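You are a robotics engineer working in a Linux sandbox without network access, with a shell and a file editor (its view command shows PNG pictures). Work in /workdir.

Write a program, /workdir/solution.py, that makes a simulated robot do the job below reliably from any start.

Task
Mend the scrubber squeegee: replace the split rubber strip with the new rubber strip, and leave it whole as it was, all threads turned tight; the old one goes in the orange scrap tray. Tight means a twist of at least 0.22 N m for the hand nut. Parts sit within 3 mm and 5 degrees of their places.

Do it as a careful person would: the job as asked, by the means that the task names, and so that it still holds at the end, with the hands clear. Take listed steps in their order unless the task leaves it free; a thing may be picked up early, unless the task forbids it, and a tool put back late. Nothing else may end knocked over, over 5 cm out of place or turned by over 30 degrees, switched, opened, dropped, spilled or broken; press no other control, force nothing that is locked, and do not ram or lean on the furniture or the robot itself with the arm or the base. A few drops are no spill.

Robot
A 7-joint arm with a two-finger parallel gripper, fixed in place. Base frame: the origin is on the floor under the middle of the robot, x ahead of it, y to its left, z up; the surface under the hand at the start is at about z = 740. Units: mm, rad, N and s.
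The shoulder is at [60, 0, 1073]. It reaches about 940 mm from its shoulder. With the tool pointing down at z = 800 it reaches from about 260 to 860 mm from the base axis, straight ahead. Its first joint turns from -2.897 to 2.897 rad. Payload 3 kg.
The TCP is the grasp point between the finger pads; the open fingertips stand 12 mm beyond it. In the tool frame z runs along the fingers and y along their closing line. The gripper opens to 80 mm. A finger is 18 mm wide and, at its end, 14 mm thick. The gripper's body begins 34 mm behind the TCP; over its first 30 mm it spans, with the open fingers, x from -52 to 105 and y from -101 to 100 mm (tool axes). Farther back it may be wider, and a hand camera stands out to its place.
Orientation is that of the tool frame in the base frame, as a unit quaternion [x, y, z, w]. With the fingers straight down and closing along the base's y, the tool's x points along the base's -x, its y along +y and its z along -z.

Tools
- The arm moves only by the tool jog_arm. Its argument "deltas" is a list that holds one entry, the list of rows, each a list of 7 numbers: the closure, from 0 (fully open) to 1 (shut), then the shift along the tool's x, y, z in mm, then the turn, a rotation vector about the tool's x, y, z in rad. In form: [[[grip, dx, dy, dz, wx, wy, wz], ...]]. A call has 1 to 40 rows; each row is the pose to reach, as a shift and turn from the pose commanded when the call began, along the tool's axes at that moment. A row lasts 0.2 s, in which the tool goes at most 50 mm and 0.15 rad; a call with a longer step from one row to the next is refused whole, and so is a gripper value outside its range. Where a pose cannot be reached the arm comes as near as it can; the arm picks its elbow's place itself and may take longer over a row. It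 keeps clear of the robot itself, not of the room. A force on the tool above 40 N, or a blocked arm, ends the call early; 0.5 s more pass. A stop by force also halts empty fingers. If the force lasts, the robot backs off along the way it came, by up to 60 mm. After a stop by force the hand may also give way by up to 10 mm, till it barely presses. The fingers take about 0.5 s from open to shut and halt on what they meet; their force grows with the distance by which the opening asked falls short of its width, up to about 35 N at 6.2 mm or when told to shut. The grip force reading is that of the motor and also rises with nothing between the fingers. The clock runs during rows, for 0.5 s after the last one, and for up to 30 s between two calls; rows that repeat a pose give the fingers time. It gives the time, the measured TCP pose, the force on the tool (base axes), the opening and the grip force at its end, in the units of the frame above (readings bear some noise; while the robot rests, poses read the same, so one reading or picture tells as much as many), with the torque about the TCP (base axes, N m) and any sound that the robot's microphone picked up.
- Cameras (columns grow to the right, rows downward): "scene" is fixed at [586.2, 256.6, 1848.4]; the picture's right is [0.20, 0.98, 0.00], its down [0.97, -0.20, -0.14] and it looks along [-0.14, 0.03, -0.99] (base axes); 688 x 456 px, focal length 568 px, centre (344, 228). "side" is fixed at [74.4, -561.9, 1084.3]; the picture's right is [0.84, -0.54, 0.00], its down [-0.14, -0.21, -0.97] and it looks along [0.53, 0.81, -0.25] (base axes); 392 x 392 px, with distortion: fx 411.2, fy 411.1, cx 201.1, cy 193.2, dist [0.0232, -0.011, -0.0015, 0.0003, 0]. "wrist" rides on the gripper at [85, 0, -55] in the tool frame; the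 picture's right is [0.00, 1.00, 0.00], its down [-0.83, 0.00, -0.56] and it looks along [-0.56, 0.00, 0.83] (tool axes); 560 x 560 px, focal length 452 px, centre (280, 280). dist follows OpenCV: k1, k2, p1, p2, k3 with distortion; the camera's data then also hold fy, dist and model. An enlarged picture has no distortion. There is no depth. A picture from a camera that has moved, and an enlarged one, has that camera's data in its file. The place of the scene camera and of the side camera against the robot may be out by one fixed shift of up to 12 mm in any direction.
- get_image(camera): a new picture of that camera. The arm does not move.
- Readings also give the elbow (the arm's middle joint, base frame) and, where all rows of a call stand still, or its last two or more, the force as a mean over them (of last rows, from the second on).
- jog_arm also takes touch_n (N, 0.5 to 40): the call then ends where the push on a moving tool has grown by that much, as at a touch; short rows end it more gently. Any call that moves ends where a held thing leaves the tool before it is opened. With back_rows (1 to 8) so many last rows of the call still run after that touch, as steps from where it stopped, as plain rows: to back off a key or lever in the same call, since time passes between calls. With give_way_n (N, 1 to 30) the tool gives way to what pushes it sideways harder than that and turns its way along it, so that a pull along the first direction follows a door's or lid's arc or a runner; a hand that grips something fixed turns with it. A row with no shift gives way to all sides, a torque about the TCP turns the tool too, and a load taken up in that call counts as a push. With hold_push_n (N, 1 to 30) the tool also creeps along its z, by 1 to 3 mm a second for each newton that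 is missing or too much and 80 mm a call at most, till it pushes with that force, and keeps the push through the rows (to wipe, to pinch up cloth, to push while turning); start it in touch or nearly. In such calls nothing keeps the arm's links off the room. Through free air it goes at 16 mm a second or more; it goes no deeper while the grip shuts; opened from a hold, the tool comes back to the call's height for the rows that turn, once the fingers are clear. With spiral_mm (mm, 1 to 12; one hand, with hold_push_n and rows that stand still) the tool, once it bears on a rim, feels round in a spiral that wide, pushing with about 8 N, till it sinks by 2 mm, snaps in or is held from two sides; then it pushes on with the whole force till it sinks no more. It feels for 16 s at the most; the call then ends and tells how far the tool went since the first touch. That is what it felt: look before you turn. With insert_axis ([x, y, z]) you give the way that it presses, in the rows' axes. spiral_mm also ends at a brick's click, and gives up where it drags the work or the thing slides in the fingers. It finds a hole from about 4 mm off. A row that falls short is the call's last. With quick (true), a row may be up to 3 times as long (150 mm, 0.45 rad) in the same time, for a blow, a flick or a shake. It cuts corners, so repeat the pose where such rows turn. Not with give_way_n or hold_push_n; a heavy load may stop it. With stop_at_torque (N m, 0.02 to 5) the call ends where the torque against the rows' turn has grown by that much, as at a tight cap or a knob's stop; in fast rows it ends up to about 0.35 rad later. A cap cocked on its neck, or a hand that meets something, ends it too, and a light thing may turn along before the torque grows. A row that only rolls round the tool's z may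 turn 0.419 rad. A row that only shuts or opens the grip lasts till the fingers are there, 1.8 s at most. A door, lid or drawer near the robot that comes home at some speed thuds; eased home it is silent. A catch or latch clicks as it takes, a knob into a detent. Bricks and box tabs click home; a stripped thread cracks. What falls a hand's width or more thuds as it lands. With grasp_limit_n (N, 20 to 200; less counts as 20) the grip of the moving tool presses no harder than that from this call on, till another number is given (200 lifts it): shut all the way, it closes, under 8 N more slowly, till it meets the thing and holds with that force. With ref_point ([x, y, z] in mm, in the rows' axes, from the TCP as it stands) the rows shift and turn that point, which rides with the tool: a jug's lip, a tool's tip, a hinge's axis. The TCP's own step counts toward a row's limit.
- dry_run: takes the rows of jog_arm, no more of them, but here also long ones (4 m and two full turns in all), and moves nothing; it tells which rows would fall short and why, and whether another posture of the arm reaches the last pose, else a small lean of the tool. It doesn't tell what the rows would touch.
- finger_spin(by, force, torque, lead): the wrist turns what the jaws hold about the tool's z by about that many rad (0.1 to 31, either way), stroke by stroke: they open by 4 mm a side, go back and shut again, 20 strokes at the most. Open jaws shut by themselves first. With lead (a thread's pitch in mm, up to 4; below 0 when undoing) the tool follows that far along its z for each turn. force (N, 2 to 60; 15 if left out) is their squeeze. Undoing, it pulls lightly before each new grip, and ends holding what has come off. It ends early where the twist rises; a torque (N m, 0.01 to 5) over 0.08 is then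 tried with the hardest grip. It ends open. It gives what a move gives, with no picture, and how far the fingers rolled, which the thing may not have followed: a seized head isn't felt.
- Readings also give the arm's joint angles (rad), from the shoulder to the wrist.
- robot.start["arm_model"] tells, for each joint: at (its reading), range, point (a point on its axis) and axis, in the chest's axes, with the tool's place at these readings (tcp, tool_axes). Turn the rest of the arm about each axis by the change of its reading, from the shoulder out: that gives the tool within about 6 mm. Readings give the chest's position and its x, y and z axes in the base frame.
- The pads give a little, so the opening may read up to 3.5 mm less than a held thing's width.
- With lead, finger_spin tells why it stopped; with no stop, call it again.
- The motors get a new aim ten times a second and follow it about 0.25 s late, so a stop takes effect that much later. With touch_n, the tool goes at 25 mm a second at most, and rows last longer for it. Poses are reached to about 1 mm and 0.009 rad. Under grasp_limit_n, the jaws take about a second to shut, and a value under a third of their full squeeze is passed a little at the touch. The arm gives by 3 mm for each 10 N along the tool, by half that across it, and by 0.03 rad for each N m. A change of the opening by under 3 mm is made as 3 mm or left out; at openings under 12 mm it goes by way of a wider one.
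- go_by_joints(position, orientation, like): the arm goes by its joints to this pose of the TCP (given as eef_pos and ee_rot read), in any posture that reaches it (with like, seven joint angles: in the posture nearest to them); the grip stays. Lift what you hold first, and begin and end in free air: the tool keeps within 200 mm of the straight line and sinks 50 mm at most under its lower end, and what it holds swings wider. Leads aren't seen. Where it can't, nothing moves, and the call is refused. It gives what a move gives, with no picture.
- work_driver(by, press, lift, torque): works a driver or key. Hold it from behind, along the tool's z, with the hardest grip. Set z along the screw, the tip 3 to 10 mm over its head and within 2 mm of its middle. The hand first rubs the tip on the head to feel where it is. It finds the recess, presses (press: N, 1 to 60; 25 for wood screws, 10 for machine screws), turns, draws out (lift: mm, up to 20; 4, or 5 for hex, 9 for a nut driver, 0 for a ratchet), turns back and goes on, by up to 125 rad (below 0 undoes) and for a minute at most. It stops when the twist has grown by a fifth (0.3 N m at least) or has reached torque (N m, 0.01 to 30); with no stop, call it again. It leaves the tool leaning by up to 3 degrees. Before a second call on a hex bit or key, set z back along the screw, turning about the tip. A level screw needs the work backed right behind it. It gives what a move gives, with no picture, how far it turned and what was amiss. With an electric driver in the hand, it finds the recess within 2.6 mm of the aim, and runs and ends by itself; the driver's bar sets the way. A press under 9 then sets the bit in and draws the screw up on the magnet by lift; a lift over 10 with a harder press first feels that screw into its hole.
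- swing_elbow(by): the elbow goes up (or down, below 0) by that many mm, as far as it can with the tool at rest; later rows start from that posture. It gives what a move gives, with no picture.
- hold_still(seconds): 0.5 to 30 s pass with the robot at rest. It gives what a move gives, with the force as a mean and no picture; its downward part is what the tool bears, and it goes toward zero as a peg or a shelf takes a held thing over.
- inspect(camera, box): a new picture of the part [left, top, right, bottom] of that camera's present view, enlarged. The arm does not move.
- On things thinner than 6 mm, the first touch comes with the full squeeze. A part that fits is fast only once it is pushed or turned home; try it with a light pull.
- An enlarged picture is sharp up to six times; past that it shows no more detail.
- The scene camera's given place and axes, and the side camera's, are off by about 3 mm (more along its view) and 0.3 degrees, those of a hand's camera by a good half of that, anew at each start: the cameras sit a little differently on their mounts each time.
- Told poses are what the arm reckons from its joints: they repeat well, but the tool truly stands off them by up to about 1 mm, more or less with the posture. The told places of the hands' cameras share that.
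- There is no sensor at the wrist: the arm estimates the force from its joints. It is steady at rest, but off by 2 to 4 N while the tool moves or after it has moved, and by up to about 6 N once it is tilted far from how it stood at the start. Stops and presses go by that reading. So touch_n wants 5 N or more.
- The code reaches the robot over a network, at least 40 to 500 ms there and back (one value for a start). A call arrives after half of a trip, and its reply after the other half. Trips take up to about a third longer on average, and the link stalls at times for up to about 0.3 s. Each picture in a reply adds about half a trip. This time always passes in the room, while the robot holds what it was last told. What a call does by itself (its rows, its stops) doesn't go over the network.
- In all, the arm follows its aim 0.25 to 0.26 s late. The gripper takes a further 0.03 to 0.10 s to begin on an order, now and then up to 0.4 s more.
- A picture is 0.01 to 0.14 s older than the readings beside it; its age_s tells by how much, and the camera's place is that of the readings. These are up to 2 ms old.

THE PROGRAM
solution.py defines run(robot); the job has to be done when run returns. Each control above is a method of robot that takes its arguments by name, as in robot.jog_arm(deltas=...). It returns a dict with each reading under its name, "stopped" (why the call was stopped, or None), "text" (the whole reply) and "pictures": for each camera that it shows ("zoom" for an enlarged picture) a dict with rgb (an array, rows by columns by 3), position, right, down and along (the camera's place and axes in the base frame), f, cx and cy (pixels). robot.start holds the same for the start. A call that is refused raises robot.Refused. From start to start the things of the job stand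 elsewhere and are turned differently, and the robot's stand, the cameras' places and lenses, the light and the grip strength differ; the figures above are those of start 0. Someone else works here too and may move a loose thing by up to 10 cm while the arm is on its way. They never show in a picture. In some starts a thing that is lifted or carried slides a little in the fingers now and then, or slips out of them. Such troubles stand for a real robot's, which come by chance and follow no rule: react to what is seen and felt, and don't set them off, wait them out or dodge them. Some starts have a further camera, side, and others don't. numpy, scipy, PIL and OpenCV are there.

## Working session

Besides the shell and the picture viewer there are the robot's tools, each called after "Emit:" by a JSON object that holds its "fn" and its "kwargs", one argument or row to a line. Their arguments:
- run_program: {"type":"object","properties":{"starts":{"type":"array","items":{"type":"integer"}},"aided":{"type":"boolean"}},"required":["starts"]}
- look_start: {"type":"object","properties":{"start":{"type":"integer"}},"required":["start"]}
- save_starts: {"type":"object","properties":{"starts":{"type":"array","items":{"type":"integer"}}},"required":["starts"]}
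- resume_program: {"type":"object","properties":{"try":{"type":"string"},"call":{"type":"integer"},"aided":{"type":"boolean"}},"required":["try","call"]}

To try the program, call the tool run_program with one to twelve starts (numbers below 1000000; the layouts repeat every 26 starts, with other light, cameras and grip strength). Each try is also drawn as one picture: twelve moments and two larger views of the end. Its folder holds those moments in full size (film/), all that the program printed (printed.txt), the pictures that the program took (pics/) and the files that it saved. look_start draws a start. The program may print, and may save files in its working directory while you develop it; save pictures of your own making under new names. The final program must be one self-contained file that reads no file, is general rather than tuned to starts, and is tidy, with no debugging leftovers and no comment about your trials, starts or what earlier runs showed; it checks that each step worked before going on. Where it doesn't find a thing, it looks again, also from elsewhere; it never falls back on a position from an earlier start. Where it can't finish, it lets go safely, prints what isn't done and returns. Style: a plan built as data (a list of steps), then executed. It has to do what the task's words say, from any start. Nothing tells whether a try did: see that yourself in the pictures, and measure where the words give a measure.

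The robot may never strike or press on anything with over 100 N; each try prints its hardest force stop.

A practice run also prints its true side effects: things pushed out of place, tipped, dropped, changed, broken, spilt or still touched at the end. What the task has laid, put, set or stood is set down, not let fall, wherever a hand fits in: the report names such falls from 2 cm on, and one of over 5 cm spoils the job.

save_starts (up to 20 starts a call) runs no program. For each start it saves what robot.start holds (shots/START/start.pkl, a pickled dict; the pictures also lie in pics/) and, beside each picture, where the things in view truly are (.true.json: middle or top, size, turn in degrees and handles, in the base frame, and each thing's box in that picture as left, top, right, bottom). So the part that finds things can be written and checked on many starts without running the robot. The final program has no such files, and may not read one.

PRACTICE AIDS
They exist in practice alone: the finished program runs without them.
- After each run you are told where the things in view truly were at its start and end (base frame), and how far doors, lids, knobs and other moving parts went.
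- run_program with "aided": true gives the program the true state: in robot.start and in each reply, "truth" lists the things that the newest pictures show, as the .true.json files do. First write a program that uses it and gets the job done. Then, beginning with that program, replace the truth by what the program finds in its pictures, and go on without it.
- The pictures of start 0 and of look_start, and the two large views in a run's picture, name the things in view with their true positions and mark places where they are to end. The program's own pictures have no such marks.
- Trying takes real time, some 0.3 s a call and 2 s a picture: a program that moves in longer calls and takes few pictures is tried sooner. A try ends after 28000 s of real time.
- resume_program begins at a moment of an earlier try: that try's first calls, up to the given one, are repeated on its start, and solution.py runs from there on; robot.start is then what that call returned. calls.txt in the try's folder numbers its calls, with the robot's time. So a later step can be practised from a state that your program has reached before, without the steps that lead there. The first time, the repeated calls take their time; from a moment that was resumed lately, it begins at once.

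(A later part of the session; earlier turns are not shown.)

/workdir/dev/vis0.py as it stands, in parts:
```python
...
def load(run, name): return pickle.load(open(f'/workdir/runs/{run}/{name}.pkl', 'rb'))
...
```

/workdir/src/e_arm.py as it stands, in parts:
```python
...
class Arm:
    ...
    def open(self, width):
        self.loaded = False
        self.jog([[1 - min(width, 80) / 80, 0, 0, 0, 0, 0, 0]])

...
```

```bash
cd /workdir; cat src/e_arm.py; sed -n 1,330p src/f_job.py
```

```text
# ---------------------------------------------------------------- the arm

FINE_SHIFT, FINE_TURN = 1.0, 0.009
HOME_RADIUS, HOME_Z = 350.0, 1050.0
NUT_OPENING, LOWEST_ON_STUD = 47.0, NUT_SEAT_Z - 1.0


def upright(heading):
    """The tool's axes with the fingers pointing down and its x along a heading."""
    return frame(heading) * [1, -1, -1]


def heading_of(turn):
    return np.arctan2(turn[1, 0] + turn[0, 1], turn[0, 0] - turn[1, 1])


def rotation(vector):
    return Rotation.from_rotvec(vector).as_matrix()


def rotation_vector(turn):
    return Rotation.from_matrix(turn).as_rotvec()


class Arm:
    """Moves of the tool to poses in the base frame. The aim is the pose last commanded."""

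    def __init__(self, robot):
        self.robot, self.reading, self.closure = robot, robot.start, 0.0
        self.aim_at, self.aim_axes = self.at, self.axes
        self.loaded = False

    @property
    def at(self):
        return np.array(self.reading["eef_pos"], float)

    @property
    def axes(self):
        return Rotation.from_quat(self.reading["ee_rot"]).as_matrix()

    @property
    def width(self):
        return self.reading["grip_width"]

    @property
    def twist(self):
        return self.reading["ft_torque"][2]

    def jog(self, rows, **options):
        """Run rows; True where they ended early by feel, as the options ask for."""
        rows = np.array(rows, float)
        self.reading, self.closure = self.robot.jog_arm(deltas=[rows.tolist()], **options), rows[-1, 0]
        stopped, short = self.reading["stopped"], any(key.startswith("out of reach") for key in self.reading)
        aim_at, aim_axes = self.aim_at + self.aim_axes @ rows[-1, 1:4], self.aim_axes @ rotation(rows[-1, 4:])
        shift, turn = self.at - aim_at, rotation_vector(self.axes @ aim_axes.T)
        trust = 1.0 if stopped or short else 0.25
        self.aim_at = aim_at + shift * np.where(np.abs(shift) > 1.1 * FINE_SHIFT, 1.0, trust)
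        self.aim_axes = rotation(turn * np.where(np.abs(turn) > FINE_TURN, 1.0, trust)) @ aim_axes
        if self.loaded and self.width < 15:
            self.loaded = False
            raise Trouble("the part slipped out of the fingers")
        if short:
            raise Trouble("a pose is out of reach")
        if stopped and not options:
            raise Trouble(stopped)
        return bool(stopped)

    def go(self, at, turn=None, pace=None, **options):
        """Go straight to a pose, turning the way round that the wrist allows; True where a touch ended it."""
        turn = self.aim_axes if turn is None else turn
        pace = pace or (25.0 if self.loaded else 45.0)
        ends = []
        for place, tool in ((self.aim_at, self.aim_axes), (at, turn)):
            heading = unwrap(heading_of(tool), place)
            ends.append(np.r_[place, heading, rotation_vector(upright(heading).T @ tool)])
        way = ends[1] - ends[0]
        count = int(max(np.linalg.norm(way[:3]) / pace, np.linalg.norm(way[3:]) / 0.11)) + 1
        poses = np.linspace(*ends, count + 1)[1:]
        for part in np.array_split(poses, (count + 39) // 40):
            rows = [[self.closure, *(pose[:3] - self.aim_at) @ self.aim_axes,
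                     *rotation_vector(self.aim_axes.T @ upright(pose[3]) @ rotation(pose[4:]))] for pose in part]
            if self.jog(rows, **options):
                return True
        return False

    def sweep(self, azimuth, heading):
        """Go by the joints, elbow up, to a pose high over the table's edge in some direction from the shoulder."""
        at = level(SHOULDER + HOME_RADIUS * axes(azimuth)[0], HOME_Z)
        posture = [azimuth, -0.5, 0.0, 2.65, 0.0, 1.0, azimuth + np.pi - unwrap(heading, at)]
        self.reading = self.robot.go_by_joints(position=at.tolist(), like=[float(angle) for angle in posture],
                                               orientation=Rotation.from_matrix(upright(heading)).as_quat().tolist())
        self.aim_at, self.aim_axes = self.at, self.axes
        if self.reading["stopped"]:
            raise Trouble(self.reading["stopped"])

    def feel(self, rise, touch=7.0):
        """Go slowly up, or down below 0, till a touch; tell how far short of the whole way it stopped."""
        goal = self.aim_at + rise * Z
        return abs(self.at[2] - goal[2]) if self.go(goal, pace=2.0, touch_n=touch) else 0.0

    def press(self, depth):
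        """Go slowly down, pushing on past a light catch; tell how far short of the whole way it stopped."""
        short = self.feel(-depth, touch=6)
        return self.feel(-short, touch=11) if short else 0.0

    def feel_round(self):
        """Feel for a hole in a small spiral, and push in."""
        self.jog([[self.closure, 0, 0, 0, 0, 0, 0]] * 3, hold_push_n=9, spiral_mm=4)

    def open(self, width):
        self.loaded = False
        self.jog([[1 - min(width, 80) / 80, 0, 0, 0, 0, 0, 0]])

    def shut(self, least, most):
        self.jog([[1, 0, 0, 0, 0, 0, 0]])
        if not least < self.width < most:
            raise Trouble(f"the fingers shut to {self.width} mm, which is not the part's width")

    def screw(self, angle):
        """Turn a nut in the grip, following its thread; above 0 tightens."""
        count = int(abs(angle) / 0.4) + 1
        shares = [*np.arange(1, count + 1) / count, 1.0]
        sink = min(THREAD_PITCH * angle / (2 * np.pi), self.aim_at[2] - LOWEST_ON_STUD)
        shut = [[1, 0, 0, 0, 0, 0, 0]] if self.closure < 1 else []
        self.jog(shut + [[1, 0, 0, share * sink, 0, 0, share * angle] for share in shares])

    def swing(self, angle):
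        """Let go of a nut and turn round it."""
        count = int(abs(angle) / 0.4) + 1
        self.jog([[1 - NUT_OPENING / 80, 0, 0, 0, 0, 0, share * angle] for share in [*np.arange(count + 1) / count, 1.0]])


# ---------------------------------------------------------------- the job

CRUISE_Z = 840.0
LEAD, NUT_GRIP_DEPTH, FINGERTIP = 40.0, 4.0, 12.0
GRIP_HEIGHT = {OLD: -1.0, NEW: -1.0, BAR: 2.7}
TIGHT_TWIST = 0.3


def handy(lead, lean):
    """Whether a flat part can be laid on the studs with a grip this far ahead of its middle and leaning so much."""
    return LEAD - 12 < lead < LEAD + 35 and lean < 0.11


def flat_grips(flat, at, turn):
    """Tool poses in reach for gripping a flat part, each with a cost: best upright, a little ahead of its middle."""
    for lead, pitch, roll in product([LEAD, 55, 70, 90, *range(-140, 141, 20)], range(0, 21, 5), range(-10, 11, 5)):
        place = at + turn @ [lead, middle(flat), GRIP_HEIGHT[flat]]
        place[2] = max(place[2], TABLE_Z + FINGERTIP + 1.1 + 0.15 * pitch + 0.8 * abs(roll))
        tool = upright(bearing(turn[:, 0])) @ rotation(np.radians([roll, -pitch, 0]))
        if wrist_distance(place, tool[:, 2]) <= WRIST_REACH:
            cost = abs(lead - LEAD) + 6 * max(abs(lead) - 90, 0) + 6 * pitch + 12 * abs(roll)
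            yield place, tool, cost + (0 if handy(lead, np.radians(pitch + 2 * abs(roll))) else 100)


def on_stud(top):
    """The tool's place for turning a nut on its stud, with the fingertips clear of the bar."""
    return level(top, max(top[2] - NUT_GRIP_DEPTH, LOWEST_ON_STUD))


def nut_grips(top, heading, slant=0.0):
    """Tool poses for gripping a nut, each with a cost: best at the given heading, the more so if it slants that way."""
    for turn in np.radians(np.arange(-180, 180, 15)):
        yield top - NUT_GRIP_DEPTH * Z, upright(heading + turn), 30 * abs(turn) + 200 * slant * np.sin(turn) ** 2


def lies_in(tray, pose):
    return (np.abs((corners(pose, extent(OLD)) - tray.at) @ frame(tray.yaw))[:, :2] <= [180, 55]).all()


class Job:
    """What is known about the things, and the actions that the plan is made of."""

    def __init__(self, robot):
        self.robot, self.arm = robot, Arm(robot)
        self.mount, self.scene_shift = np.zeros(6), np.zeros(3)
        self.mounted, self.loose, self.dropped, self.hold = [OLD, BAR, *NUTS], {}, set(), None
        self.squeegee = self.table = None
        self.homes, self.snags = {}, []

    def note(self, thing, pose=None, dropped=False, mounted=False):
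        """Record a thing as loose at a pose (dropped: it may lie anyhow), as mounted, or as neither."""
        if pose and not dropped and thing not in self.dropped:
            self.homes[thing] = pose
        self.mounted = [part for part in self.mounted if part is not thing] + [thing] * mounted
        self.dropped = self.dropped - {thing} | set([thing] * dropped)
        self.loose.pop(thing, None)
        if pose:
            self.loose[thing] = pose

    # ------------------------------------------------------------ looking

    def look(self):
        return View(self.robot.get_image(camera="wrist")["pictures"]["wrist"], self.mount, on_hand=True)

    def scene(self):
        view = View(self.robot.get_image(camera="scene")["pictures"]["scene"])
        view.at = view.at + self.scene_shift
        return view

    def lookouts(self):
        """Directions for the arm, those first in which it hides least of the table from the scene camera."""
        view = View(self.robot.start["pictures"]["scene"])
        work = view.on_plane(view.centre, TABLE_Z)
        ahead = bearing(work - SHOULDER)
        zone = np.array([work + 400 * side * axes(ahead)[1] - back * axes(ahead)[0] for side in np.linspace(-1, 1, 9) for back in (0, 200)])

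        def hiding(azimuth):
            hand = level(SHOULDER + HOME_RADIUS * axes(azimuth)[0], HOME_Z)
            shadows = view.on_plane(view.project(hand + np.outer([0, 120, 300], Z)), TABLE_Z)
            return shortfall(gap(shadows[:, None], zone).min(), 260) + 2000 * abs(azimuth - ahead)

        return sorted(set(np.clip(ahead + np.array([-1.3, -0.9, -0.45, 0.0, 0.45, 0.9, 1.3]), -1.9, 1.9)), key=hiding)

    def scenes(self):
        """Scene views with the arm out of the way in one direction after another."""
        arm = self.arm
        if arm.at[2] < HOME_Z - 100:
            arm.go(level(arm.aim_at, max(arm.aim_at[2], CRUISE_Z + 50)))
            with suppress(self.robot.Refused):
                arm.sweep(bearing(arm.at - SHOULDER), roll_middle(arm.at))
        for lookout in self.lookouts()[:4]:
            with suppress(self.robot.Refused):
                arm.sweep(lookout, lookout + ROLL_MIDDLE)
            yield self.scene()

    def survey(self):
        """Find everything afresh; what stays unseen is looked for by the hand camera where it was last."""
        views, found = [], set() if OLD in [*self.mounted, *self.loose] else {TRAY}
        for view in self.scenes():
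            if self.table is None and not self.find_first(view):
                continue
            views.append(view)
            found |= {thing for thing in self.loose if thing not in found and self.find_again(thing, view)}
            if found >= set(self.loose):
                break
        if not views:
            raise Unseen("the squeegee, the new strip and the tray are not all to be seen")
        hidden = views[0].shadow(corners(pose, extent(thing), 5) for thing, pose in self.loose.items())
        pose, score = locate(views[0], squeegee_model(self.layers), self.squeegee, 130, 0.7, hidden)
        log("  survey squeegee", pose.at, np.degrees(pose.yaw), score)  # DEV
        if score > 0.6:
            self.squeegee = pose
        self.table = Table(views[0], self.squeegee, [(pose, extent(thing)) for thing, pose in self.loose.items()])

    def find_first(self, view):
        self.squeegee, score = locate(view, squeegee_model(self.layers), Pose(view.on_plane(view.centre, TABLE_Z), 0.0), 400, np.pi)
        for thing, top in ((NEW, REST_Z + NEW.thick), (TRAY, TRAY_RIM_Z)):
            near = Pose(level(self.squeegee.at, top), self.squeegee.yaw - np.pi / 2)
            self.loose[thing], fit = locate(view, model_of(thing, top), near, 650, np.pi / 2)
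            score = min(score, fit - 0.1)
        return score > 0.6

    def find_again(self, thing, view):
        """Look for a loose thing near its last place, then all over the table."""
        others = [self.place_of(nut) for nut in NUTS if thing in NUTS and nut is not thing]
        for reach, swing, least in ((12, 0.05, 0.8), (130, 0.7, 0.55), (450, np.pi / 2, 0.7)):
            pose = self.loose[thing]
            pose, score = locate(view, model_of(thing, pose.at[2]), pose, reach, 0 if thing in NUTS else swing, self.lookalike(thing, view), others)
            log("  survey" if score > least else "  unseen", thing.name, pose.at, np.degrees(pose.yaw), score)  # DEV
            if score > least:
                self.loose[thing] = pose
                return True
        return False

    def lookalike(self, thing, view):
        """Where a view shows the squeegee's dark front or the shadow behind it, if they could be taken for the thing."""
        back = -15.0 if thing in self.dropped else 45.0
        edges = [corners(Pose(level(self.squeegee.at, z), self.squeegee.yaw), (HALF_LENGTH, v, back), 2) for z, v in ((TABLE_Z, -32.0), (BEAM_Z, -15.0))]
        return view.shadow([np.vstack(edges)] if thing is BAR else [])

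    @property
    def layers(self):
        return [part for part in self.mounted if part not in NUTS]

    @property
    def posts(self):
        """Points along the squeegee's top, which the hand has to keep off when it is low."""
        return [spot(self.squeegee, u) for u in np.linspace(-150, 150, 7)]

    def place_of(self, nut):
        return self.loose[nut].at if nut in self.loose else spot(self.squeegee, nut.u, 0, NUT_SEAT_Z)

    def find_near(self, thing, guess, view, hidden=None):
        """A thing's pose in a view of the hand camera, by its colour."""
        pose, score = locate(view, model_of(thing, guess.at[2]), guess, 60, 0 if thing in NUTS else 0.3, hidden)
        log("  near", thing.name, pose.at, np.degrees(pose.yaw), score)  # DEV
        if score < (0.35 if thing in self.dropped and thing not in NUTS else 0.55):
            raise Unseen(f"the {thing.name} is not where it was")
        return pose

    def look_from(self, point, heading, back, above):
        self.travel(within_reach(point - back * axes(heading)[0] + above * Z), upright(heading))
        return self.look()

    def find_nut(self, nut, heading):
        """The middle of a nut's top from two looks, which leave the hand over it."""
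        top = self.place_of(nut)
        self.dropped |= {nut} & set(self.loose)
        high = self.look_from(top, heading, 50, 85)
        first = see_nut(high, self.find_near(nut, Pose(top, 0.0), high).at)
        low = self.look_from(first, heading, 0, 25)
        top = cross_rays([(high, first), (low, see_nut(low, first, 9.0))])
        log("  nut", first, top)  # DEV
        if nut in self.loose and gap(top, spot(self.squeegee, nut.u)) < 6 and NUT_SEAT_Z - 2 < top[2] < NUT_FREE_Z + 2:
            self.note(nut, mounted=True)
        elif nut in self.loose:
            raised = bool(top[2] > TABLE_Z + nut.thick + 2.5)
            top[2] = top[2] if raised else TABLE_Z + nut.thick
            self.note(nut, Pose(top, heading), dropped=raised)
        return top

    def find_fallen(self, nut, heading):
        """The middle of a nut that may lie anyhow and the mouth of its hole, from two looks."""
        near = level(self.place_of(nut), BEAM_Z)
        views = [self.look_from(level(near, CRUISE_Z), heading, back, 30) for back in (40, -35)]
        centre, mouth = (cross_rays(zip(views, points)) for points in zip(*(see_knob(view, near) for view in views)))
        log("  dropped nut", centre, mouth - centre)  # DEV
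        if not TABLE_Z < centre[2] < NUT_FREE_Z:
            raise Unseen(f"the look at the {nut.name} makes no sense")
        return centre, mouth

    def find_flat(self, flat):
        """Place and axes of a loose flat part, which may lie raised and aslant, from two looks."""
        pose = self.loose[flat]
        high = self.look_from(spot(pose, 110), pose.yaw, 0, 150)
        pose = self.find_near(flat, pose, high, self.lookalike(flat, high))
        at, turn = pose.at, frame(pose.yaw)
        if flat in self.dropped:
            at, turn = see_edges(high, flat, at, turn, 7.0)
            log("  rough", at, np.degrees([bearing(turn[:, 0]), turn[2, 0]]), np.ravel(see_edges.last))  # DEV
        place, tool = self.clearest(flat, flat_grips(flat, at, turn), 0)
        self.travel(level(place, max(place[2] + 50, CRUISE_Z if flat in self.dropped else 0)), tool)
        low = self.look()
        at, turn = see_edges(low, flat, at, turn)
        try:
            at = see_hole(low, flat, at, turn)
        except Unseen:
            if flat not in self.dropped:
                raise
        log("  flat", at, np.degrees([bearing(turn[:, 0]), turn[2, 0]]), np.ravel(see_edges.last))  # DEV
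        if not TABLE_Z - 4 < at[2] - flat.thick < STUD_Z + 8 or abs(turn[2, 0]) > 0.35:
            raise Unseen(f"the look at the {flat.name} makes no sense")
        raised = at[2] + 160 * abs(turn[2, 0]) > TABLE_Z + flat.thick + 4
        self.note(flat, Pose(at, bearing(turn[:, 0])), dropped=flat in self.dropped and bool(raised))
        return at, turn

    def find_stud(self, u, view):
        return see_stud(view, spot(self.squeegee, u, 0, STUD_Z), BEAM_Z + sum(part.thick for part in self.layers))

    def find_studs(self, back, across):
        """Measure the squeegee's pose by its studs, with the hand about this far behind and beside each."""
        for behind in (back, back + 15, back - 15):
            views = []
            for u in (-STUD_U, STUD_U):
                self.travel(spot(self.squeegee, u - behind, across, CRUISE_Z - 10), self.tool_for(self.squeegee)[1])
                views.append(self.look())
            with suppress(Unseen):
                tops = [self.find_stud(u, view) for u, view in zip((-STUD_U, STUD_U), views)]
                log("  studs", tops, gap(*tops))  # DEV
                if abs(gap(*tops) - 2 * STUD_U) < 1.3:
                    self.squeegee = Pose(level(np.mean(tops, axis=0), TABLE_Z), bearing(tops[1] - tops[0]))
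                    return
        raise Unseen("the studs are not where they should be")

    def see_held(self):
        """Measure how the held thing sits in the fingers, where it may have slid; tell its place and axes."""
        view, (thing, offset, turn) = self.look(), self.hold
        at, turn = view.tool_at + view.tool_axes @ offset, view.tool_axes @ turn
        if thing in NUTS:
            at = see_nut(view, at + (2 - offset[2]) * view.tool_axes[:, 2], 11.0, view.tool_axes.T[1:])
        else:
            at, turn = see_edges(view, thing, at, turn, 6.0)
            at = see_hole(view, thing, at, turn)
        self.hold = self.hold._replace(offset=(at - view.tool_at) @ view.tool_axes, axes=view.tool_axes.T @ turn)
        log("  held", thing.name, self.hold.offset, np.degrees(rotation_vector(self.hold.axes @ upright(0))))  # DEV
        return at, turn

    def nut_top(self, swing):
        """The middle of the top of the nut between the fingers, seen before and after a swing round it."""
        sightings = []
        for angle in (0.0, swing):
            if angle:
                self.arm.swing(angle)
            view = self.look()
            sightings.append((view, see_nut(view, view.tool_at + NUT_GRIP_DEPTH * Z, 7.0, view.tool_axes.T[1:])))
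        log("  nut top", cross_rays(sightings), self.arm.at)  # DEV
        return cross_rays(sightings)

    # ------------------------------------------------------------ moving and handling

    def tool_for(self, pose):
        """The tool's pose that brings the held thing, level, to a pose."""
        if self.hold is None:
            return pose.at, upright(pose.yaw)
        turn = frame(pose.yaw) @ self.hold.axes.T
        return pose.at - turn @ self.hold.offset, turn

    @property
    def lead(self):
        """How far ahead of the held thing's middle the fingers are."""
        return -self.hold.offset @ self.hold.axes[:, 0]

    @property
    def lean(self):
        """How far the tool leans when the held thing is level."""
        return np.linalg.norm(self.hold.axes[:2, 2])

    def travel(self, at, turn):
        """Go to a pose of the tool: straight if it is near, else up, across the table and down."""
        arm = self.arm
        if arm.at[2] > HOME_Z - 20:
            arm.sweep(bearing(at - SHOULDER), heading_of(turn))
        start, end = Pose(arm.aim_at, heading_of(arm.aim_axes)), Pose(at, heading_of(turn))
        if gap(start.at, at) > 60 or abs(wrap(end.yaw - start.yaw)) > 0.3:
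            heights = np.maximum([start.at[2], at[2]], CRUISE_Z)
            if start.at[2] < heights[0] - 12:
                arm.go(level(start.at, heights[0]))
            if gap(start.at, at) > 220:
                via = self.table.half_way(load_discs(self.hold.thing, self.lead) if self.hold else HAND, start, end)
                arm.go(level(via.at, heights.mean()), frame(via.yaw - end.yaw) @ turn)
            if at[2] < heights[1] - 12:
                arm.go(level(at, heights[1]), turn)
        arm.go(at, turn)

    def clearest(self, thing, grips, opening):
        """The best of some grips on a loose thing, given the room that the fingers and the hand have."""
        grips = list(grips)
        if not grips:
            raise Trouble(f"the {thing.name} is out of reach")
        places, tools, costs = (np.array(part) for part in zip(*grips))
        headings = np.array([heading_of(tool) for tool in tools])
        boxes = [(pose, extent(other)) for other, pose in self.loose.items() if other not in (thing, TRAY)]
        field = self.table.finger_room(boxes + [(self.squeegee, box) for box in SQUEEGEE_PARTS], self.loose[TRAY])
        fingers = np.array([[0, side * (opening / 2 + 7), 9] for side in (-1, 1)])
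        if opening:
            costs = costs + 4 * np.minimum(shortfall(self.table.room(field, fingers, places, headings), 4), 150)
            if thing in self.dropped or thing in NUTS:
                costs = costs + np.minimum(0.3 * self.table.hand_cost(places, headings, self.posts if places[:, 2].min() < BEAM_Z else ()), 4000)
            for snag in self.snags:
                costs = costs + 1000 * (gap(places, snag.at) + 30 * np.abs(np.sin(headings - snag.yaw)) < 18)
        log("  grip cost", costs.min())  # DEV
        return places[costs.argmin()], tools[costs.argmin()]

    def lower_onto(self, top_z, at, turn, opening):
        """Bring the open fingers down round a thing whose top is at some height."""
        self.arm.open(opening)
        self.travel(at + 25 * Z, turn)
        if self.arm.feel(at[2] - self.arm.aim_at[2]) > max(2.5, top_z - at[2] + FINGERTIP - 5):
            self.snags.append(Pose(at, heading_of(turn)))
            raise Trouble("the fingers came down on something")

    def take(self, thing, at, turn):
        """Lift the thing in the grip, which has this place and these axes, clear of what it lay on."""
        arm, tool_at = self.arm, self.arm.at
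        if thing in NUTS and thing not in self.dropped:
            view = self.look()
            at, tool_at = see_nut(view, at), view.tool_at
        self.hold = Hold(thing, (at - tool_at) @ arm.axes, arm.axes.T @ turn)
```

```bash
cd /workdir; sed -n 331,680p src/f_job.py; cat dev/tail.py; cat dev/lib.py; cat dev/lg.sh dev/sm.sh dev/ed.py
```

```text
        arm.loaded = True
        if arm.feel(30, touch=10):
            arm.feel(tool_at[2] - arm.aim_at[2])
            self.hold = None
            raise Trouble(f"the {thing.name} does not come free")
        self.note(thing)
        with suppress(Unseen):
            self.see_held()

    def pick_flat(self, flat):
        width = flat.back - flat.front
        if flat in self.mounted:
            self.find_studs(45, middle(flat))
            at, turn = level(self.squeegee.at, flat.seat + flat.thick), frame(self.squeegee.yaw)
        else:
            at, turn = self.find_flat(flat)
        place, tool = self.clearest(flat, flat_grips(flat, at, turn), (width + 14) * (flat in self.loose))
        self.lower_onto((at + ((place - at) @ turn[:, 0]) * turn[:, 0])[2], place, tool, width + 14)
        self.arm.shut(width - 6, width + 3)
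        self.take(flat, at, turn)

    def grip_nut(self, nut, heading):
        """Shut the fingers on a nut, two lobes to each; tell its top."""
        top = self.find_nut(nut, heading)
        at, turn = on_stud(top), upright(heading)
        if nut in self.loose:
            at, turn = self.clearest(nut, nut_grips(top, heading), NUT_OPENING + 2)
        self.lower_onto(top[2], at, turn, NUT_OPENING + 2)
        self.arm.shut(28, 36)
        if self.arm.width > 32.3:
            self.arm.swing(np.pi / 8)
            self.arm.shut(28, 36)
        return top

    def retrieve(self, nut):
        """Look at a nut that fell; unless it stands on the table or on its stud, move it to a free spot."""
        heading = roll_middle(self.place_of(nut)) - np.pi / 2
        centre, mouth = self.find_fallen(nut, heading)
        top, slant = centre + 7 * Z, gap(mouth, centre)
        self.note(nut, Pose(top, heading), dropped=True)
        if slant < 2:
            top = self.find_nut(nut, heading)
        if nut in self.dropped:
            at, turn = self.clearest(nut, nut_grips(top, bearing(mouth - centre), slant), NUT_OPENING + 2)
            self.lower_onto(top[2], at, turn, NUT_OPENING + 2)
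            self.arm.shut(24, 38)
            self.take(nut, top, frame(heading_of(turn)))
            self.park()

    def let_go(self, room=14.0):
        self.hold = None
        self.arm.open(self.arm.width + room)
        self.arm.go(self.arm.aim_at + 30 * Z, pace=10.0)

    def set_down(self, pose, room=14.0):
        """Lower the held thing till it, or the fingertips beside it, rest at a pose, and let go."""
        thing, (at, turn) = self.hold.thing, self.tool_for(pose)
        self.travel(at + 45 * Z, turn)
        with suppress(Unseen):
            self.see_held()
        at, turn = self.tool_for(pose)
        self.arm.go(at + 35 * Z, turn)
        short = self.arm.feel(-43, touch=6) - 8
        log("  set down short", short)  # DEV
        if not -7 < short < 16:
            raise Trouble(f"the {thing.name} did not come to rest where it should")
        self.note(thing, pose)
        if short > 3:
            self.arm.go(self.arm.aim_at + 2 * Z)
        self.let_go(room)

    def park(self):
        """Set the held thing down on a free spot of the table."""
        thing, hand = self.hold.thing, Pose(self.arm.at, heading_of(self.arm.axes))
        posts, taken = [spot(self.squeegee, u) for u in (-STUD_U, STUD_U)], ()
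        if thing in NUTS and BAR in self.mounted and OLD in self.mounted:
            discs = load_discs(BAR, LEAD)
            bar = self.table.free_spot(discs, Pose(spot(self.squeegee, LEAD), self.squeegee.yaw), posts)
            taken = discs_at(discs, bar.at, np.array(bar.yaw))
        if thing in NUTS:
            posts, hand = self.posts, Pose(hand.at, self.squeegee.yaw - np.pi / 2)
        free = self.table.free_spot(load_discs(thing, self.lead), hand, posts, taken)
        log("  park", free.at, np.degrees(free.yaw), Table.last)  # DEV
        across = 0.0 if thing in NUTS else -middle(thing)
        self.set_down(Pose(spot(free, -self.lead, across, TABLE_Z + thing.thick), free.yaw))

    def put_back(self):
        """Set the held thing down where it last lay well, or else on a free spot."""
        home = self.homes.get(self.hold.thing)
        if home:
            at, turn = self.tool_for(home)
            if wrist_distance(at, turn[:, 2]) < WRIST_REACH + 2:
                return self.set_down(home)
        return self.park()

    def free_hand(self):
        """After trouble: set down what is still held, or note where it fell; open the fingers and rise."""
        arm = self.arm
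        with suppress(Trouble):
            if self.hold and arm.loaded:
                arm.go(level(arm.aim_at, max(arm.aim_at[2], CRUISE_Z)), pace=10.0)
                self.put_back()
        with suppress(Trouble):
            if self.hold and arm.loaded:
                arm.feel(TABLE_Z + 5 - arm.aim_at[2], touch=6)
        if self.hold:
            thing, offset, turn = self.hold
            at = level(arm.at + arm.axes @ offset, TABLE_Z + thing.thick)
            self.note(thing, Pose(at, bearing((arm.axes @ turn)[:, 0])), dropped=True)
            self.hold = None
        if arm.closure == 1:
            self.let_go()

    def line_up(self, goal, holes):
        """Bring the held thing's holes, which lie this far along it, to their places in a goal pose."""
        arm = self.arm
        at, turn = self.tool_for(goal)
        self.travel(at + 20 * Z, turn)
        for allowed in (0.0, 0.6, 0.7, 0.9, 1.1, 1.1, 1.2, 1.3):
            at, turn = self.see_held()
            if not handy(LEAD, self.lean):
                raise Trouble(f"the {self.hold.thing.name} has tipped in the fingers")
            misses = np.array([at + u * turn[:, 0] - spot(goal, u) for u in holes])
            miss, off_level = gap(misses, 0).max(), np.abs(misses[:, 2]).max()
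            log("  miss", miss, misses, np.degrees(wrap(bearing(turn[:, 0]) - goal.yaw)))  # DEV
            if miss > 2.5 or off_level > 2:
                arm.go(*self.tool_for(goal))
            elif miss > allowed:
                yaw = wrap(goal.yaw - bearing(turn[:, 0])) if len(holes) > 1 else 0.0
                swivel = frame(FINE_TURN * round(yaw / FINE_TURN))
                shift = (goal.at - arm.at - swivel @ (at - arm.at)) * FLAT @ arm.axes
                arm.go(arm.aim_at + arm.aim_axes @ (FINE_SHIFT * np.round(shift / FINE_SHIFT)), swivel @ arm.aim_axes)
            else:
                return at
        raise Trouble(f"the {self.hold.thing.name} does not line up with the studs")

    def spin(self, way, half_turns):
        """Turn a nut by half turns, way +1 to tighten and -1 to undo; it stays in the grip."""
        for count in range(half_turns):
            if count:
                self.arm.swing(-way * np.pi)
            self.arm.screw(way * np.pi)

    def centre_on(self, top):
        self.arm.go(on_stud(top), upright(heading_of(self.arm.aim_axes)))

    def spin_and_see(self, way, half_turns):
        """Spin a nut, then centre the open fingers on it for more; tell its top."""
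        self.spin(way, half_turns)
        top = self.nut_top(-way * np.pi)
        self.centre_on(top)
        return top

    def undo(self, top):
        """Unscrew the nut in the grip till it is off its thread; tell its top."""
        for _ in range(3):
            half_turns = int(2 * (NUT_FREE_Z - top[2]) / THREAD_PITCH) - 1
            if half_turns > 1:
                top = self.spin_and_see(-1, half_turns)
        if top[2] < NUT_FREE_Z - 1.5 * THREAD_PITCH:
            raise Trouble("the nut does not come undone")
        self.arm.swing(0.0)
        self.centre_on(level(top, NUT_FREE_Z - 2 * THREAD_PITCH))
        self.spin(-1, 4)
        return level(top, NUT_FREE_Z)

    def set_on_stud(self, nut):
        """Set the held nut on the tip of its stud and centre the open fingers on it; tell its top."""
        arm, stud = self.arm, spot(self.squeegee, nut.u, 0, STUD_Z)
        heading = roll_middle(stud) + np.pi / 2
        stud = self.find_stud(nut.u, self.look_from(stud, heading, 45, 38))
        hovering = self.line_up(Pose(stud + (nut.thick + 4) * Z, heading), (0.0,))
        arm.press(hovering[2] - NUT_FREE_Z + 1)
        top, _ = self.see_held()
        log("  nut short", top - level(stud, NUT_FREE_Z))  # DEV
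        if top[2] > NUT_FREE_Z + 1.7:
            arm.feel_round()
            top, _ = self.see_held()
            log("  nut short spiral", top - level(stud, NUT_FREE_Z))  # DEV
        if top[2] > NUT_FREE_Z + 2.5 or gap(top, stud) > 5:
            raise Trouble("the nut does not go onto its stud")
        self.note(nut, mounted=True)
        self.hold = None
        arm.open(NUT_OPENING)
        self.centre_on(level(stud, NUT_FREE_Z))
        return level(stud, NUT_FREE_Z)

    def tighten(self):
        """Turn a nut on in small steps till it twists back hard."""
        arm, twists, turned, step = self.arm, [], 0.0, 0.1
        arm.shut(28, 36)
        settled = arm.width
        for _ in range(130):
            arm.screw(step)
            turned, settled = turned + step, min(settled, arm.width)
            twists.append(arm.twist)
            idle = np.median(twists[:-4]) if len(twists) > 12 else 0.0
            twist = np.mean(twists[-4:]) - idle
            log(f"{arm.twist:.2f}/{arm.width - settled:.1f}", end=" ")  # DEV
            if len(twists) >= 3 and (twist >= TIGHT_TWIST or twist >= 0.2 and arm.width > settled + 0.8):
                log("\n  tight", idle, twist)  # DEV
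                return
            if turned > np.pi + (1.0 if twist > 0.08 else 0.0):
                arm.swing(-np.pi)
                arm.shut(28, 36)
                turned, settled = turned - np.pi, arm.width
        raise Trouble("the nut does not come tight")

    # ------------------------------------------------------------ actions of the plan

    def gauge_cameras(self):
        """Correct both cameras' told places by looks at the nuts from several sides."""
        sightings, tops, coarse = [], [], [self.place_of(nut) for nut in NUTS]
        for k, nut in enumerate(NUTS):
            top = coarse[k]
            for n, (turn, back, above) in enumerate(((1.5, 55, 90), (1.5, 0, 25), (0, 45, 42), (-1.5, 45, 42), (-1.5, 0, 25))):
                view = self.look_from(top, roll_middle(top) + turn * (1 - 2 * k), back, above)
                top = see_nut(view, top if n else self.find_near(nut, Pose(top, 0.0), view).at)
                sightings.append((view.picture, view.project(top), k))
            tops.append(top)
        self.mount, tops = fit_mount(sightings, tops)
        log("  mount", self.mount * [1, 1, 1, 1000, 1000, 1000], tops, gap(*tops), tops - coarse)  # DEV
        if abs(gap(*tops) - 2 * STUD_U) > 1.5 or gap(tops, coarse).max() > 25:
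            raise Trouble("the squeegee has moved")
        self.scene_shift = (tops - coarse).mean(0) * FLAT

    def take_off_nut(self, nut):
        if nut in self.dropped:
            self.retrieve(nut)
        if nut in self.mounted:
            top = self.undo(self.grip_nut(nut, roll_middle(self.place_of(nut)) - np.pi / 2))
            self.take(nut, top, frame(heading_of(self.arm.axes)))
            self.park()

    def take_off_bar(self):
        if BAR in self.dropped:
            self.find_flat(BAR)
        if BAR in self.mounted or BAR in self.dropped:
            self.pick_flat(BAR)
            self.park()

    def scrap_old_strip(self):
        tray = self.loose[TRAY]
        if OLD in self.mounted or not lies_in(tray, self.loose[OLD]):
            self.pick_flat(OLD)
            self.travel(*self.tool_for(Pose(spot(tray, 115 - self.lead, -middle(OLD), TRAY_RIM_Z + 35), tray.yaw)))
            view = self.look()
            near = Pose(view.tool_at + view.tool_axes @ self.hold.offset + (self.lead + 10) * view.tool_axes[:, 0], tray.yaw)
            tray = self.find_near(TRAY, tray, view, view.shadow([corners(near, (80, OLD.front, OLD.back), 2)]))
            self.set_down(Pose(spot(tray, 0, -middle(OLD), TRAY_FLOOR_Z + OLD.thick), tray.yaw), room=4.0)
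        self.loose[TRAY] = tray
        self.loose[OLD] = self.find_near(OLD, self.loose[OLD], self.look_from(spot(self.loose[OLD], 110), self.loose[OLD].yaw, 0, 150))
        if not lies_in(tray, self.loose[OLD]):
            self.dropped.add(OLD)
            raise Trouble("the split strip does not lie in the tray")
        self.note(OLD)

    def lay_on(self, flat):
        self.pick_flat(flat)
        if not handy(self.lead, self.lean):
            self.park()
            self.survey()
            self.pick_flat(flat)
        self.find_studs(30, flat.front - flat.back - 7)
        seated = Pose(level(self.squeegee.at, flat.seat + flat.thick), self.squeegee.yaw)
        hovering = self.line_up(Pose(level(seated.at, STUD_Z + flat.thick + 5), seated.yaw), (-STUD_U, STUD_U))
        short = self.arm.press(10)
        view = self.look()
        expected = view.tool_axes @ self.hold.axes
        _, tilted = see_edges(view, flat, view.tool_at + view.tool_axes @ self.hold.offset, expected)
        log("  threading", short, np.degrees(tilted[2, 0] - expected[2, 0]))  # DEV
        if short > 2 or abs(tilted[2, 0] - expected[2, 0]) > 0.015:
            raise Trouble(f"the {flat.name} does not go over the studs")
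        short = self.arm.press(hovering[2] - 10 + short - seated.at[2] + 5) - 5
        log("  laid short", short)  # DEV
        self.note(flat, seated, dropped=True)
        self.let_go()
        self.arm.go(level(self.arm.aim_at, CRUISE_Z))
        at, turn = see_edges(self.look(), flat, seated.at, frame(seated.yaw))
        log("  laid", at - seated.at, np.degrees([wrap(bearing(turn[:, 0]) - seated.yaw), turn[2, 0]]))  # DEV
        if max(np.linalg.norm(at + u * turn[:, 0] - spot(seated, u)) for u in (0, STUD_U)) > 3:
            raise Trouble(f"the {flat.name} is not in its seat")
        self.note(flat, mounted=True)

    def screw_on_nut(self, nut):
        if nut in self.dropped:
            self.retrieve(nut)
        top = self.grip_nut(nut, self.loose[nut].yaw if nut in self.loose else roll_middle(self.place_of(nut)) + np.pi / 2)
        if nut in self.loose:
            self.take(nut, top, frame(heading_of(self.arm.axes)))
            top = self.set_on_stud(nut)
        for _ in range(3):
            half_turns = int(2 * (top[2] - NUT_SEAT_Z) / THREAD_PITCH - 1.5)
            if half_turns > 0:
                top = self.spin_and_see(+1, half_turns)
        if top[2] > NUT_SEAT_Z + 1.5 * THREAD_PITCH:
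            raise Trouble("the nut does not take the thread")
        self.tighten()
        self.let_go()
        if self.find_nut(nut, heading_of(self.arm.axes))[2] > NUT_SEAT_Z + 1.5 * THREAD_PITCH:
            raise Trouble("the nut is not down on the bar")

    def stand_clear(self):
        """The survey before this action has taken the hand away; all that is left is to check."""
        if set(self.mounted) != {NEW, BAR, *NUTS}:
            raise Trouble("the squeegee is not whole")


PLAN = [
    Step("gauge the cameras", Job.gauge_cameras, ()),
    Step("take off the first hand nut", Job.take_off_nut, (NUTS[0],)),
    Step("take off the second hand nut", Job.take_off_nut, (NUTS[1],)),
    Step("take off the clamp bar", Job.take_off_bar, ()),
    Step("put the split strip in the scrap tray", Job.scrap_old_strip, ()),
    Step("lay the new strip on the studs", Job.lay_on, (NEW,)),
    Step("lay the clamp bar on the studs", Job.lay_on, (BAR,)),
    Step("screw the first hand nut on tight", Job.screw_on_nut, (NUTS[0],)),
    Step("screw the second hand nut on tight", Job.screw_on_nut, (NUTS[1],)),
    Step("stand clear", Job.stand_clear, ()),
]
ATTEMPTS = 10


def carry_out(job, step):
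    for _ in range(ATTEMPTS):
        try:
            job.free_hand()
            job.survey()
            step.action(job, *step.args)
            return True
        except (Trouble, job.robot.Refused) as trouble:
            print(f"{step.name}: {trouble}")
            log_trouble()  # DEV
    return False


def run(robot):
    job = Job(robot)
    for number, step in enumerate(PLAN):
        log("STEP", step.name)  # DEV
        if not carry_out(job, step):
            with suppress(Trouble, robot.Refused):
                job.free_hand()
            print("Not done:", "; ".join(left.name for left in PLAN[number:]))
            return
    print("The squeegee is mended.")


# DEV tail
import traceback, builtins
np.set_printoptions(precision=2, suppress=True, linewidth=220)
_S = dict(n=0, t=0.0, seen={}, job=None)
_file = open('log.txt', 'w')
def _fmt(a):
    if isinstance(a, (float, np.floating)): return '%.2f' % a
    if isinstance(a, (list, np.ndarray)): return ' '.join(str(np.array(a)).split())
    return str(a)
def log(*a, end='\n'):
    _file.write(('[%d p%d] ' % (_S['n'], _S.get('p', 0)) if end == '\n' else '') + ' '.join(map(_fmt, a)) + end); _file.flush()
def log_trouble():
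    tb = traceback.format_exc().strip().split('\n')
    log('TROUBLE', tb[-1][:200], '<', ' '.join(l.split(', in ')[-1] for l in tb if l.strip().startswith('File')), 'match', np.array(getattr(match, 'last', 0)))
class _Proxy:
    def __init__(self, robot): self._r = robot; self.start = robot.start; self.Refused = robot.Refused
    def __getattr__(self, name):
        def call(**kw):
            job = _S['job']; inject = False
            if INJECT and name == 'jog_arm' and job and job.hold and job.arm.loaded and 'touch_n' not in kw and _S.get('drops', 0) < 5:
                rows = kw['deltas'][0]; thing = job.hold.thing
                if _S.get('lift') is not thing: _S['lift'] = thing; _S['left'] = _S['rng'].integers(1, 24) if _S['rng'].random() < INJECT else 10 ** 6
                if _S['left'] <= len(rows):
                    rows = rows[:_S['left']]; w = job.arm.width; inject = True; _S['drops'] = _S.get('drops', 0) + 1
                    kw = dict(deltas=[rows[:-1] + [[1 - (w + 14) / 80] + rows[-1][1:]] * 4 + [[1] + rows[-1][1:]] * 4])
                _S['left'] -= len(rows)
            if job and not job.hold: _S['lift'] = None
            r = getattr(self._r, name)(**kw); _S['n'] += 1; _S['t'] = r.get('clock', _S['t'])
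            if inject: r['stopped'] = 'INJECT'
            if r.get('stopped') and 'as much as was asked' not in r['stopped']: log('STOP', r['stopped'][:200], r.get('eef_pos'), r.get('contact_force'))
            for k in r:
                if k.startswith('out of reach') or 'sound' in k or 'heard' in k: log('KEY', k[:150], str(r[k])[:150])
            if 'pictures' in r and r['pictures']: _S['p'] = _S.get('p', 0) + 1
            if 'elbow' in r:
                e = (np.array(r['elbow']) - SHOULDER) @ frame(bearing(np.array(r['eef_pos']) - SHOULDER))
                if abs(e[1]) > _S.get('e', 100) + 25: _S['e'] = abs(e[1]); log('    elbow', e, np.array(r['joint angles']))
            job = _S['job']; held = job.hold.thing.name.split()[-1] if job and job.hold else None
            names = {}
            for t in r.get('truth') or []:
                names.setdefault(t['name'], []).append(np.r_[t.get('centre', t.get('top')), t['yaw'], t.get('tilt', 0)])
            for nm, ps in names.items():
                old = _S['seen'].setdefault(nm, [])
                for p in ps:
                    if held and job.arm.loaded and held in nm and np.linalg.norm(p[:2] - r.get('eef_pos', job.arm.at)[:2]) < (60 if held == 'nut' else 400) and job.hold.thing.name.split()[0] in nm + ' first second':
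                        if 'eef_pos' in r:
                            R = Rotation.from_quat(r['ee_rot']).as_matrix(); q = np.r_[(p[:3] - r['eef_pos']) @ R, p[4]]
                            if _S.get('q') is None or _S['q'][0] != nm or np.abs(q - _S['q'][1]).max() > 2.2: log('    T in hand', nm, q); _S['q'] = (nm, q)
                        continue
                    d = [np.linalg.norm(p[:3] - o[:3]) + (0 if 'nut' in nm else 2 * abs((p[3] - o[3] + 90) % 180 - 90)) + abs(p[4] - o[4]) for o in old]
                    if not d or min(d) > 4.5:
                        (log('    T', nm, p) if old and not ('nut' in nm and 800 < p[2] < 806) else None); old.append(p)
                        if 'nut' not in nm: del old[:-1]
            return r
        return call
_run, _init = run, Job.__init__
def _i(self, robot): _init(self, robot); _S['job'] = self
Job.__init__ = _i
INJECT, SEED = 0.0, 0
def run(robot):
    _S['rng'] = np.random.default_rng(int(abs(robot.start['pictures']['scene']['position'][0]) * 1000) + SEED)
    try: _run(_Proxy(robot))
    except Exception: log(traceback.format_exc()); raise
    log('END')
import json,glob,pickle,os,sys,time
os.chdir('/tmp')
exec(open('/workdir/solution.py').read())
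sys.path.insert(0,'/workdir/dev')
from mont import mont
def rundir(r): return '/workdir/runs/%03d_start%d'%r
def mount_of(r):
    for l in open(rundir(r)+'/log.txt'):
        if ' mount ' in l: m=np.array(l.split('mount [')[1].split(']')[0].split(),float)/[1,1,1,1e3,1e3,1e3]
    return m
def pic(r,n,m=None):
    f=sorted((g for g in glob.glob(f'{rundir(r)}/pics/*.png') if not os.path.basename(g).startswith('000')),key=lambda g:int(os.path.basename(g).split('_')[0]))[n-1]; p=json.load(open(f[:-3]+'json')); p['rgb']=cv2.imread(f)[:,:,::-1].copy()
    w='wrist' in f
    return View(p,(mount_of(r) if m is None else m) if w else np.zeros(6),w)
def zoom(V,P,pts=(),half=50,k=4):
    c=np.rint(V.project(P)).astype(int); im=cv2.warpAffine(V.rgb[:,:,::-1],np.array([[k,0,k*(half-c[0])],[0,k,k*(half-c[1])]],float),(2*half*k,)*2,flags=cv2.INTER_CUBIC)
    im=np.clip(im*1.3,0,255).astype(np.uint8)
    for q in pts: cv2.circle(im,tuple(np.rint((V.project(q)-c+half)*k).astype(int).tolist()),1,(0,255,0),-1)
    return im
def show(ims,cols=4,size=400): mont(ims,'/workdir/view/m.png',cols,size)
#!/bin/bash
grep -v ' survey ' /workdir/runs/$1/log.txt | sed 's/<run_path>.Trouble: //; s/  */ /g' | cut -c1-${2:-190}
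#!/bin/bash
# short summary: troubles and truth changes of the given run folders
for r in "$@"; do echo "== $r"; grep 'TROUBLE\|STOP\|KEY\|unseen\|tight \|Traceback\|Error\|dropped\|rough\|INJECT' /workdir/runs/$r/log.txt | sed 's/<run_path>.Trouble: //; s/  */ /g; s/; the commanded pose is now the measured one//; s/carry_out //' | cut -c1-${W:-170}; done
class Ed:
    def __init__(s,n): s.n='/workdir/src/'+n+'.py' if '/' not in n else n; s.t=open(s.n).read()
    def rep(s,a,b):
        assert a in s.t,a
        s.t=s.t.replace(a,b); s.save()
    def span(s,a,b,new):
        i=s.t.index(a); j=s.t.index(b,i+1) if b else len(s.t); s.t=s.t[:i]+new+s.t[j:]; s.save()
    def save(s): open(s.n,'w').write(s.t)
```

```bash
cd /workdir; ls shots | tr '\n' ' '; ls shots/100 shots/100/pics; python -c "
import json
d=json.load(open('shots/100/pics/000_scene.true.json'))
for t in d['things']: print(t)
"; cat dev/mont.py; ls dev; nproc
```

```text
0 1 10 100 101 102 103 104 105 106 107 108 109 11 110 111 112 113 114 115 116 117 118 119 12 13 14 15 16 17 18 19 2 20 21 22 23 24 25 3 4 5 6 7 8 9 shots/100:
pics
start.pkl

shots/100/pics:
000_scene.json
000_scene.png
000_scene.true.json
000_side.json
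000_side.png
000_side.true.json
000_wrist.json
000_wrist.png
000_wrist.true.json
{'name': 'scrubber squeegee', 'centre': [751.0, -217.0, 771.0], 'size': [320.0, 88.0, 62.0], 'yaw': -128.0, 'tilt': 0, 'foot_top_z': [740.0, 802.0], 'box': [296, 133, 439, 210]}
{'name': 'new rubber strip', 'centre': [929.0, 37.0, 756.0], 'size': [320.0, 45.0, 5.0], 'yaw': 142.0, 'tilt': 0, 'foot_top_z': [754.0, 759.0], 'box': [195, 51, 274, 190]}
{'name': 'clamp bar', 'centre': [740.0, -208.0, 786.0], 'size': [320.0, 24.0, 10.0], 'yaw': -128.0, 'tilt': 0, 'foot_top_z': [781.0, 791.0], 'box': [297, 132, 448, 197]}
{'name': 'hand nut', 'centre': [801.0, -129.0, 799.0], 'size': [34.0, 34.0, 17.0], 'yaw': -128.0, 'tilt': 0, 'foot_top_z': [791.0, 808.0], 'box': [318, 136, 334, 153]}
{'name': 'hand nut', 'centre': [679.0, -288.0, 799.0], 'size': [34.0, 34.0, 17.0], 'yaw': -128.0, 'tilt': 0, 'foot_top_z': [791.0, 808.0], 'box': [411, 170, 428, 187]}
{'name': 'split rubber strip', 'centre': [734.0, -204.0, 778.0], 'size': [320.0, 45.0, 5.0], 'yaw': -128.0, 'tilt': 0, 'foot_top_z': [776.0, 781.0], 'box': [294, 144, 444, 206]}
{'name': 'orange scrap tray', 'top': [445.0, -352.0, 744.0], 'size': [102.0, 352.0], 'yaw': -149.0}
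import sys, cv2, numpy as np, os
def mont(files, out, cols=3, size=560):
    ims=[]
    for f in files:
        im=cv2.imread(f) if isinstance(f,str) else f
        s=size/max(im.shape[:2]); im=cv2.resize(im,None,fx=s,fy=s,interpolation=cv2.INTER_AREA if s<1 else cv2.INTER_CUBIC)
        c=np.zeros((size,size,3),np.uint8); c[:im.shape[0],:im.shape[1]]=im[:size,:size]
        if isinstance(f,str): cv2.putText(c,os.path.basename(f)[:-4],(4,16),0,0.5,(0,255,0),1)
        ims.append(c)
    cols=min(cols,len(ims))
    while len(ims)%cols: ims.append(ims[0]*0)
    cv2.imwrite(out,np.vstack([np.hstack(ims[i:i+cols]) for i in range(0,len(ims),cols)]))
if __name__=='__main__':
    mont(sys.argv[3:],'/workdir/view/m.png',int(sys.argv[1]),int(sys.argv[2]))
base0.py
base1.py
ed.py
exp1.py
exp10.py
exp11.py
exp2.py
exp3.py
exp4.py
exp5.py
exp6.py
exp7.py
exp7lib.py
exp8.py
exp9.py
lg.sh
lib.py
log.txt
mont.py
sm.sh
studs.pkl
t1.py
t10.py
t11.py
t12.py
t13.py
t14.py
t15.py
t16.py
t17.py
t18.py
t2.py
t20.py
t21.py
t22.py
t23.py
t24.py
t3.py
t4.py
t5.py
t6.py
t7.py
t8.py
t9.py
tail.py
v.py
vis0.py
2
```

Emit:
{"fn": "save_starts", "kwargs": {
  "starts": [26,27,28,29,30,31,32,33,34,35,36,37,120,121,122,123,124,125,126,127]
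}}

```text
shots/26: start.pkl, pics/000_scene.true.json, pics/000_wrist.true.json, pics/000_side.true.json
shots/27: start.pkl, pics/000_scene.true.json, pics/000_wrist.true.json, pics/000_side.true.json
shots/28: start.pkl, pics/000_scene.true.json, pics/000_wrist.true.json, pics/000_side.true.json
shots/29: start.pkl, pics/000_scene.true.json, pics/000_wrist.true.json, pics/000_side.true.json
shots/30: start.pkl, pics/000_scene.true.json, pics/000_wrist.true.json, pics/000_side.true.json
shots/31: start.pkl, pics/000_scene.true.json, pics/000_wrist.true.json, pics/000_side.true.json
shots/32: start.pkl, pics/000_scene.true.json, pics/000_wrist.true.json, pics/000_side.true.json
shots/33: start.pkl, pics/000_scene.true.json, pics/000_wrist.true.json, pics/000_side.true.json
shots/34: start.pkl, pics/000_scene.true.json, pics/000_wrist.true.json, pics/000_side.true.json
shots/35: start.pkl, pics/000_scene.true.json, pics/000_wrist.true.json, pics/000_side.true.json
shots/36: start.pkl, pics/000_scene.true.json, pics/000_wrist.true.json, pics/000_side.true.json
shots/37: start.pkl, pics/000_scene.true.json, pics/000_wrist.true.json, pics/000_side.true.json
shots/120: start.pkl, pics/000_scene.true.json, pics/000_wrist.true.json, pics/000_side.true.json
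shots/121: start.pkl, pics/000_scene.true.json, pics/000_wrist.true.json, pics/000_side.true.json
shots/122: start.pkl, pics/000_scene.true.json, pics/000_wrist.true.json, pics/000_side.true.json
shots/123: start.pkl, pics/000_scene.true.json, pics/000_wrist.true.json, pics/000_side.true.json
shots/124: start.pkl, pics/000_scene.true.json, pics/000_wrist.true.json, pics/000_side.true.json
shots/125: start.pkl, pics/000_scene.true.json, pics/000_wrist.true.json, pics/000_side.true.json
shots/126: start.pkl, pics/000_scene.true.json, pics/000_wrist.true.json, pics/000_side.true.json
shots/127: start.pkl, pics/000_scene.true.json, pics/000_wrist.true.json, pics/000_side.true.json
```

Emit:
{"fn": "save_starts", "kwargs": {
  "starts": [128,129,130,131,132,133,134,135,136,137,138,139,140,141,142,143,144,145,146,147]
}}

```text
shots/128: start.pkl, pics/000_scene.true.json, pics/000_wrist.true.json, pics/000_side.true.json
shots/129: start.pkl, pics/000_scene.true.json, pics/000_wrist.true.json, pics/000_side.true.json
shots/130: start.pkl, pics/000_scene.true.json, pics/000_wrist.true.json, pics/000_side.true.json
shots/131: start.pkl, pics/000_scene.true.json, pics/000_wrist.true.json, pics/000_side.true.json
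shots/132: start.pkl, pics/000_scene.true.json, pics/000_wrist.true.json, pics/000_side.true.json
shots/133: start.pkl, pics/000_scene.true.json, pics/000_wrist.true.json, pics/000_side.true.json
shots/134: start.pkl, pics/000_scene.true.json, pics/000_wrist.true.json, pics/000_side.true.json
shots/135: start.pkl, pics/000_scene.true.json, pics/000_wrist.true.json, pics/000_side.true.json
shots/136: start.pkl, pics/000_scene.true.json, pics/000_wrist.true.json, pics/000_side.true.json
shots/137: start.pkl, pics/000_scene.true.json, pics/000_wrist.true.json, pics/000_side.true.json
shots/138: start.pkl, pics/000_scene.true.json, pics/000_wrist.true.json, pics/000_side.true.json
shots/139: start.pkl, pics/000_scene.true.json, pics/000_wrist.true.json, pics/000_side.true.json
shots/140: start.pkl, pics/000_scene.true.json, pics/000_wrist.true.json, pics/000_side.true.json
shots/141: start.pkl, pics/000_scene.true.json, pics/000_wrist.true.json, pics/000_side.true.json
shots/142: start.pkl, pics/000_scene.true.json, pics/000_wrist.true.json, pics/000_side.true.json
shots/143: start.pkl, pics/000_scene.true.json, pics/000_wrist.true.json, pics/000_side.true.json
shots/144: start.pkl, pics/000_scene.true.json, pics/000_wrist.true.json, pics/000_side.true.json
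shots/145: start.pkl, pics/000_scene.true.json, pics/000_wrist.true.json, pics/000_side.true.json
shots/146: start.pkl, pics/000_scene.true.json, pics/000_wrist.true.json, pics/000_side.true.json
shots/147: start.pkl, pics/000_scene.true.json, pics/000_wrist.true.json, pics/000_side.true.json
```

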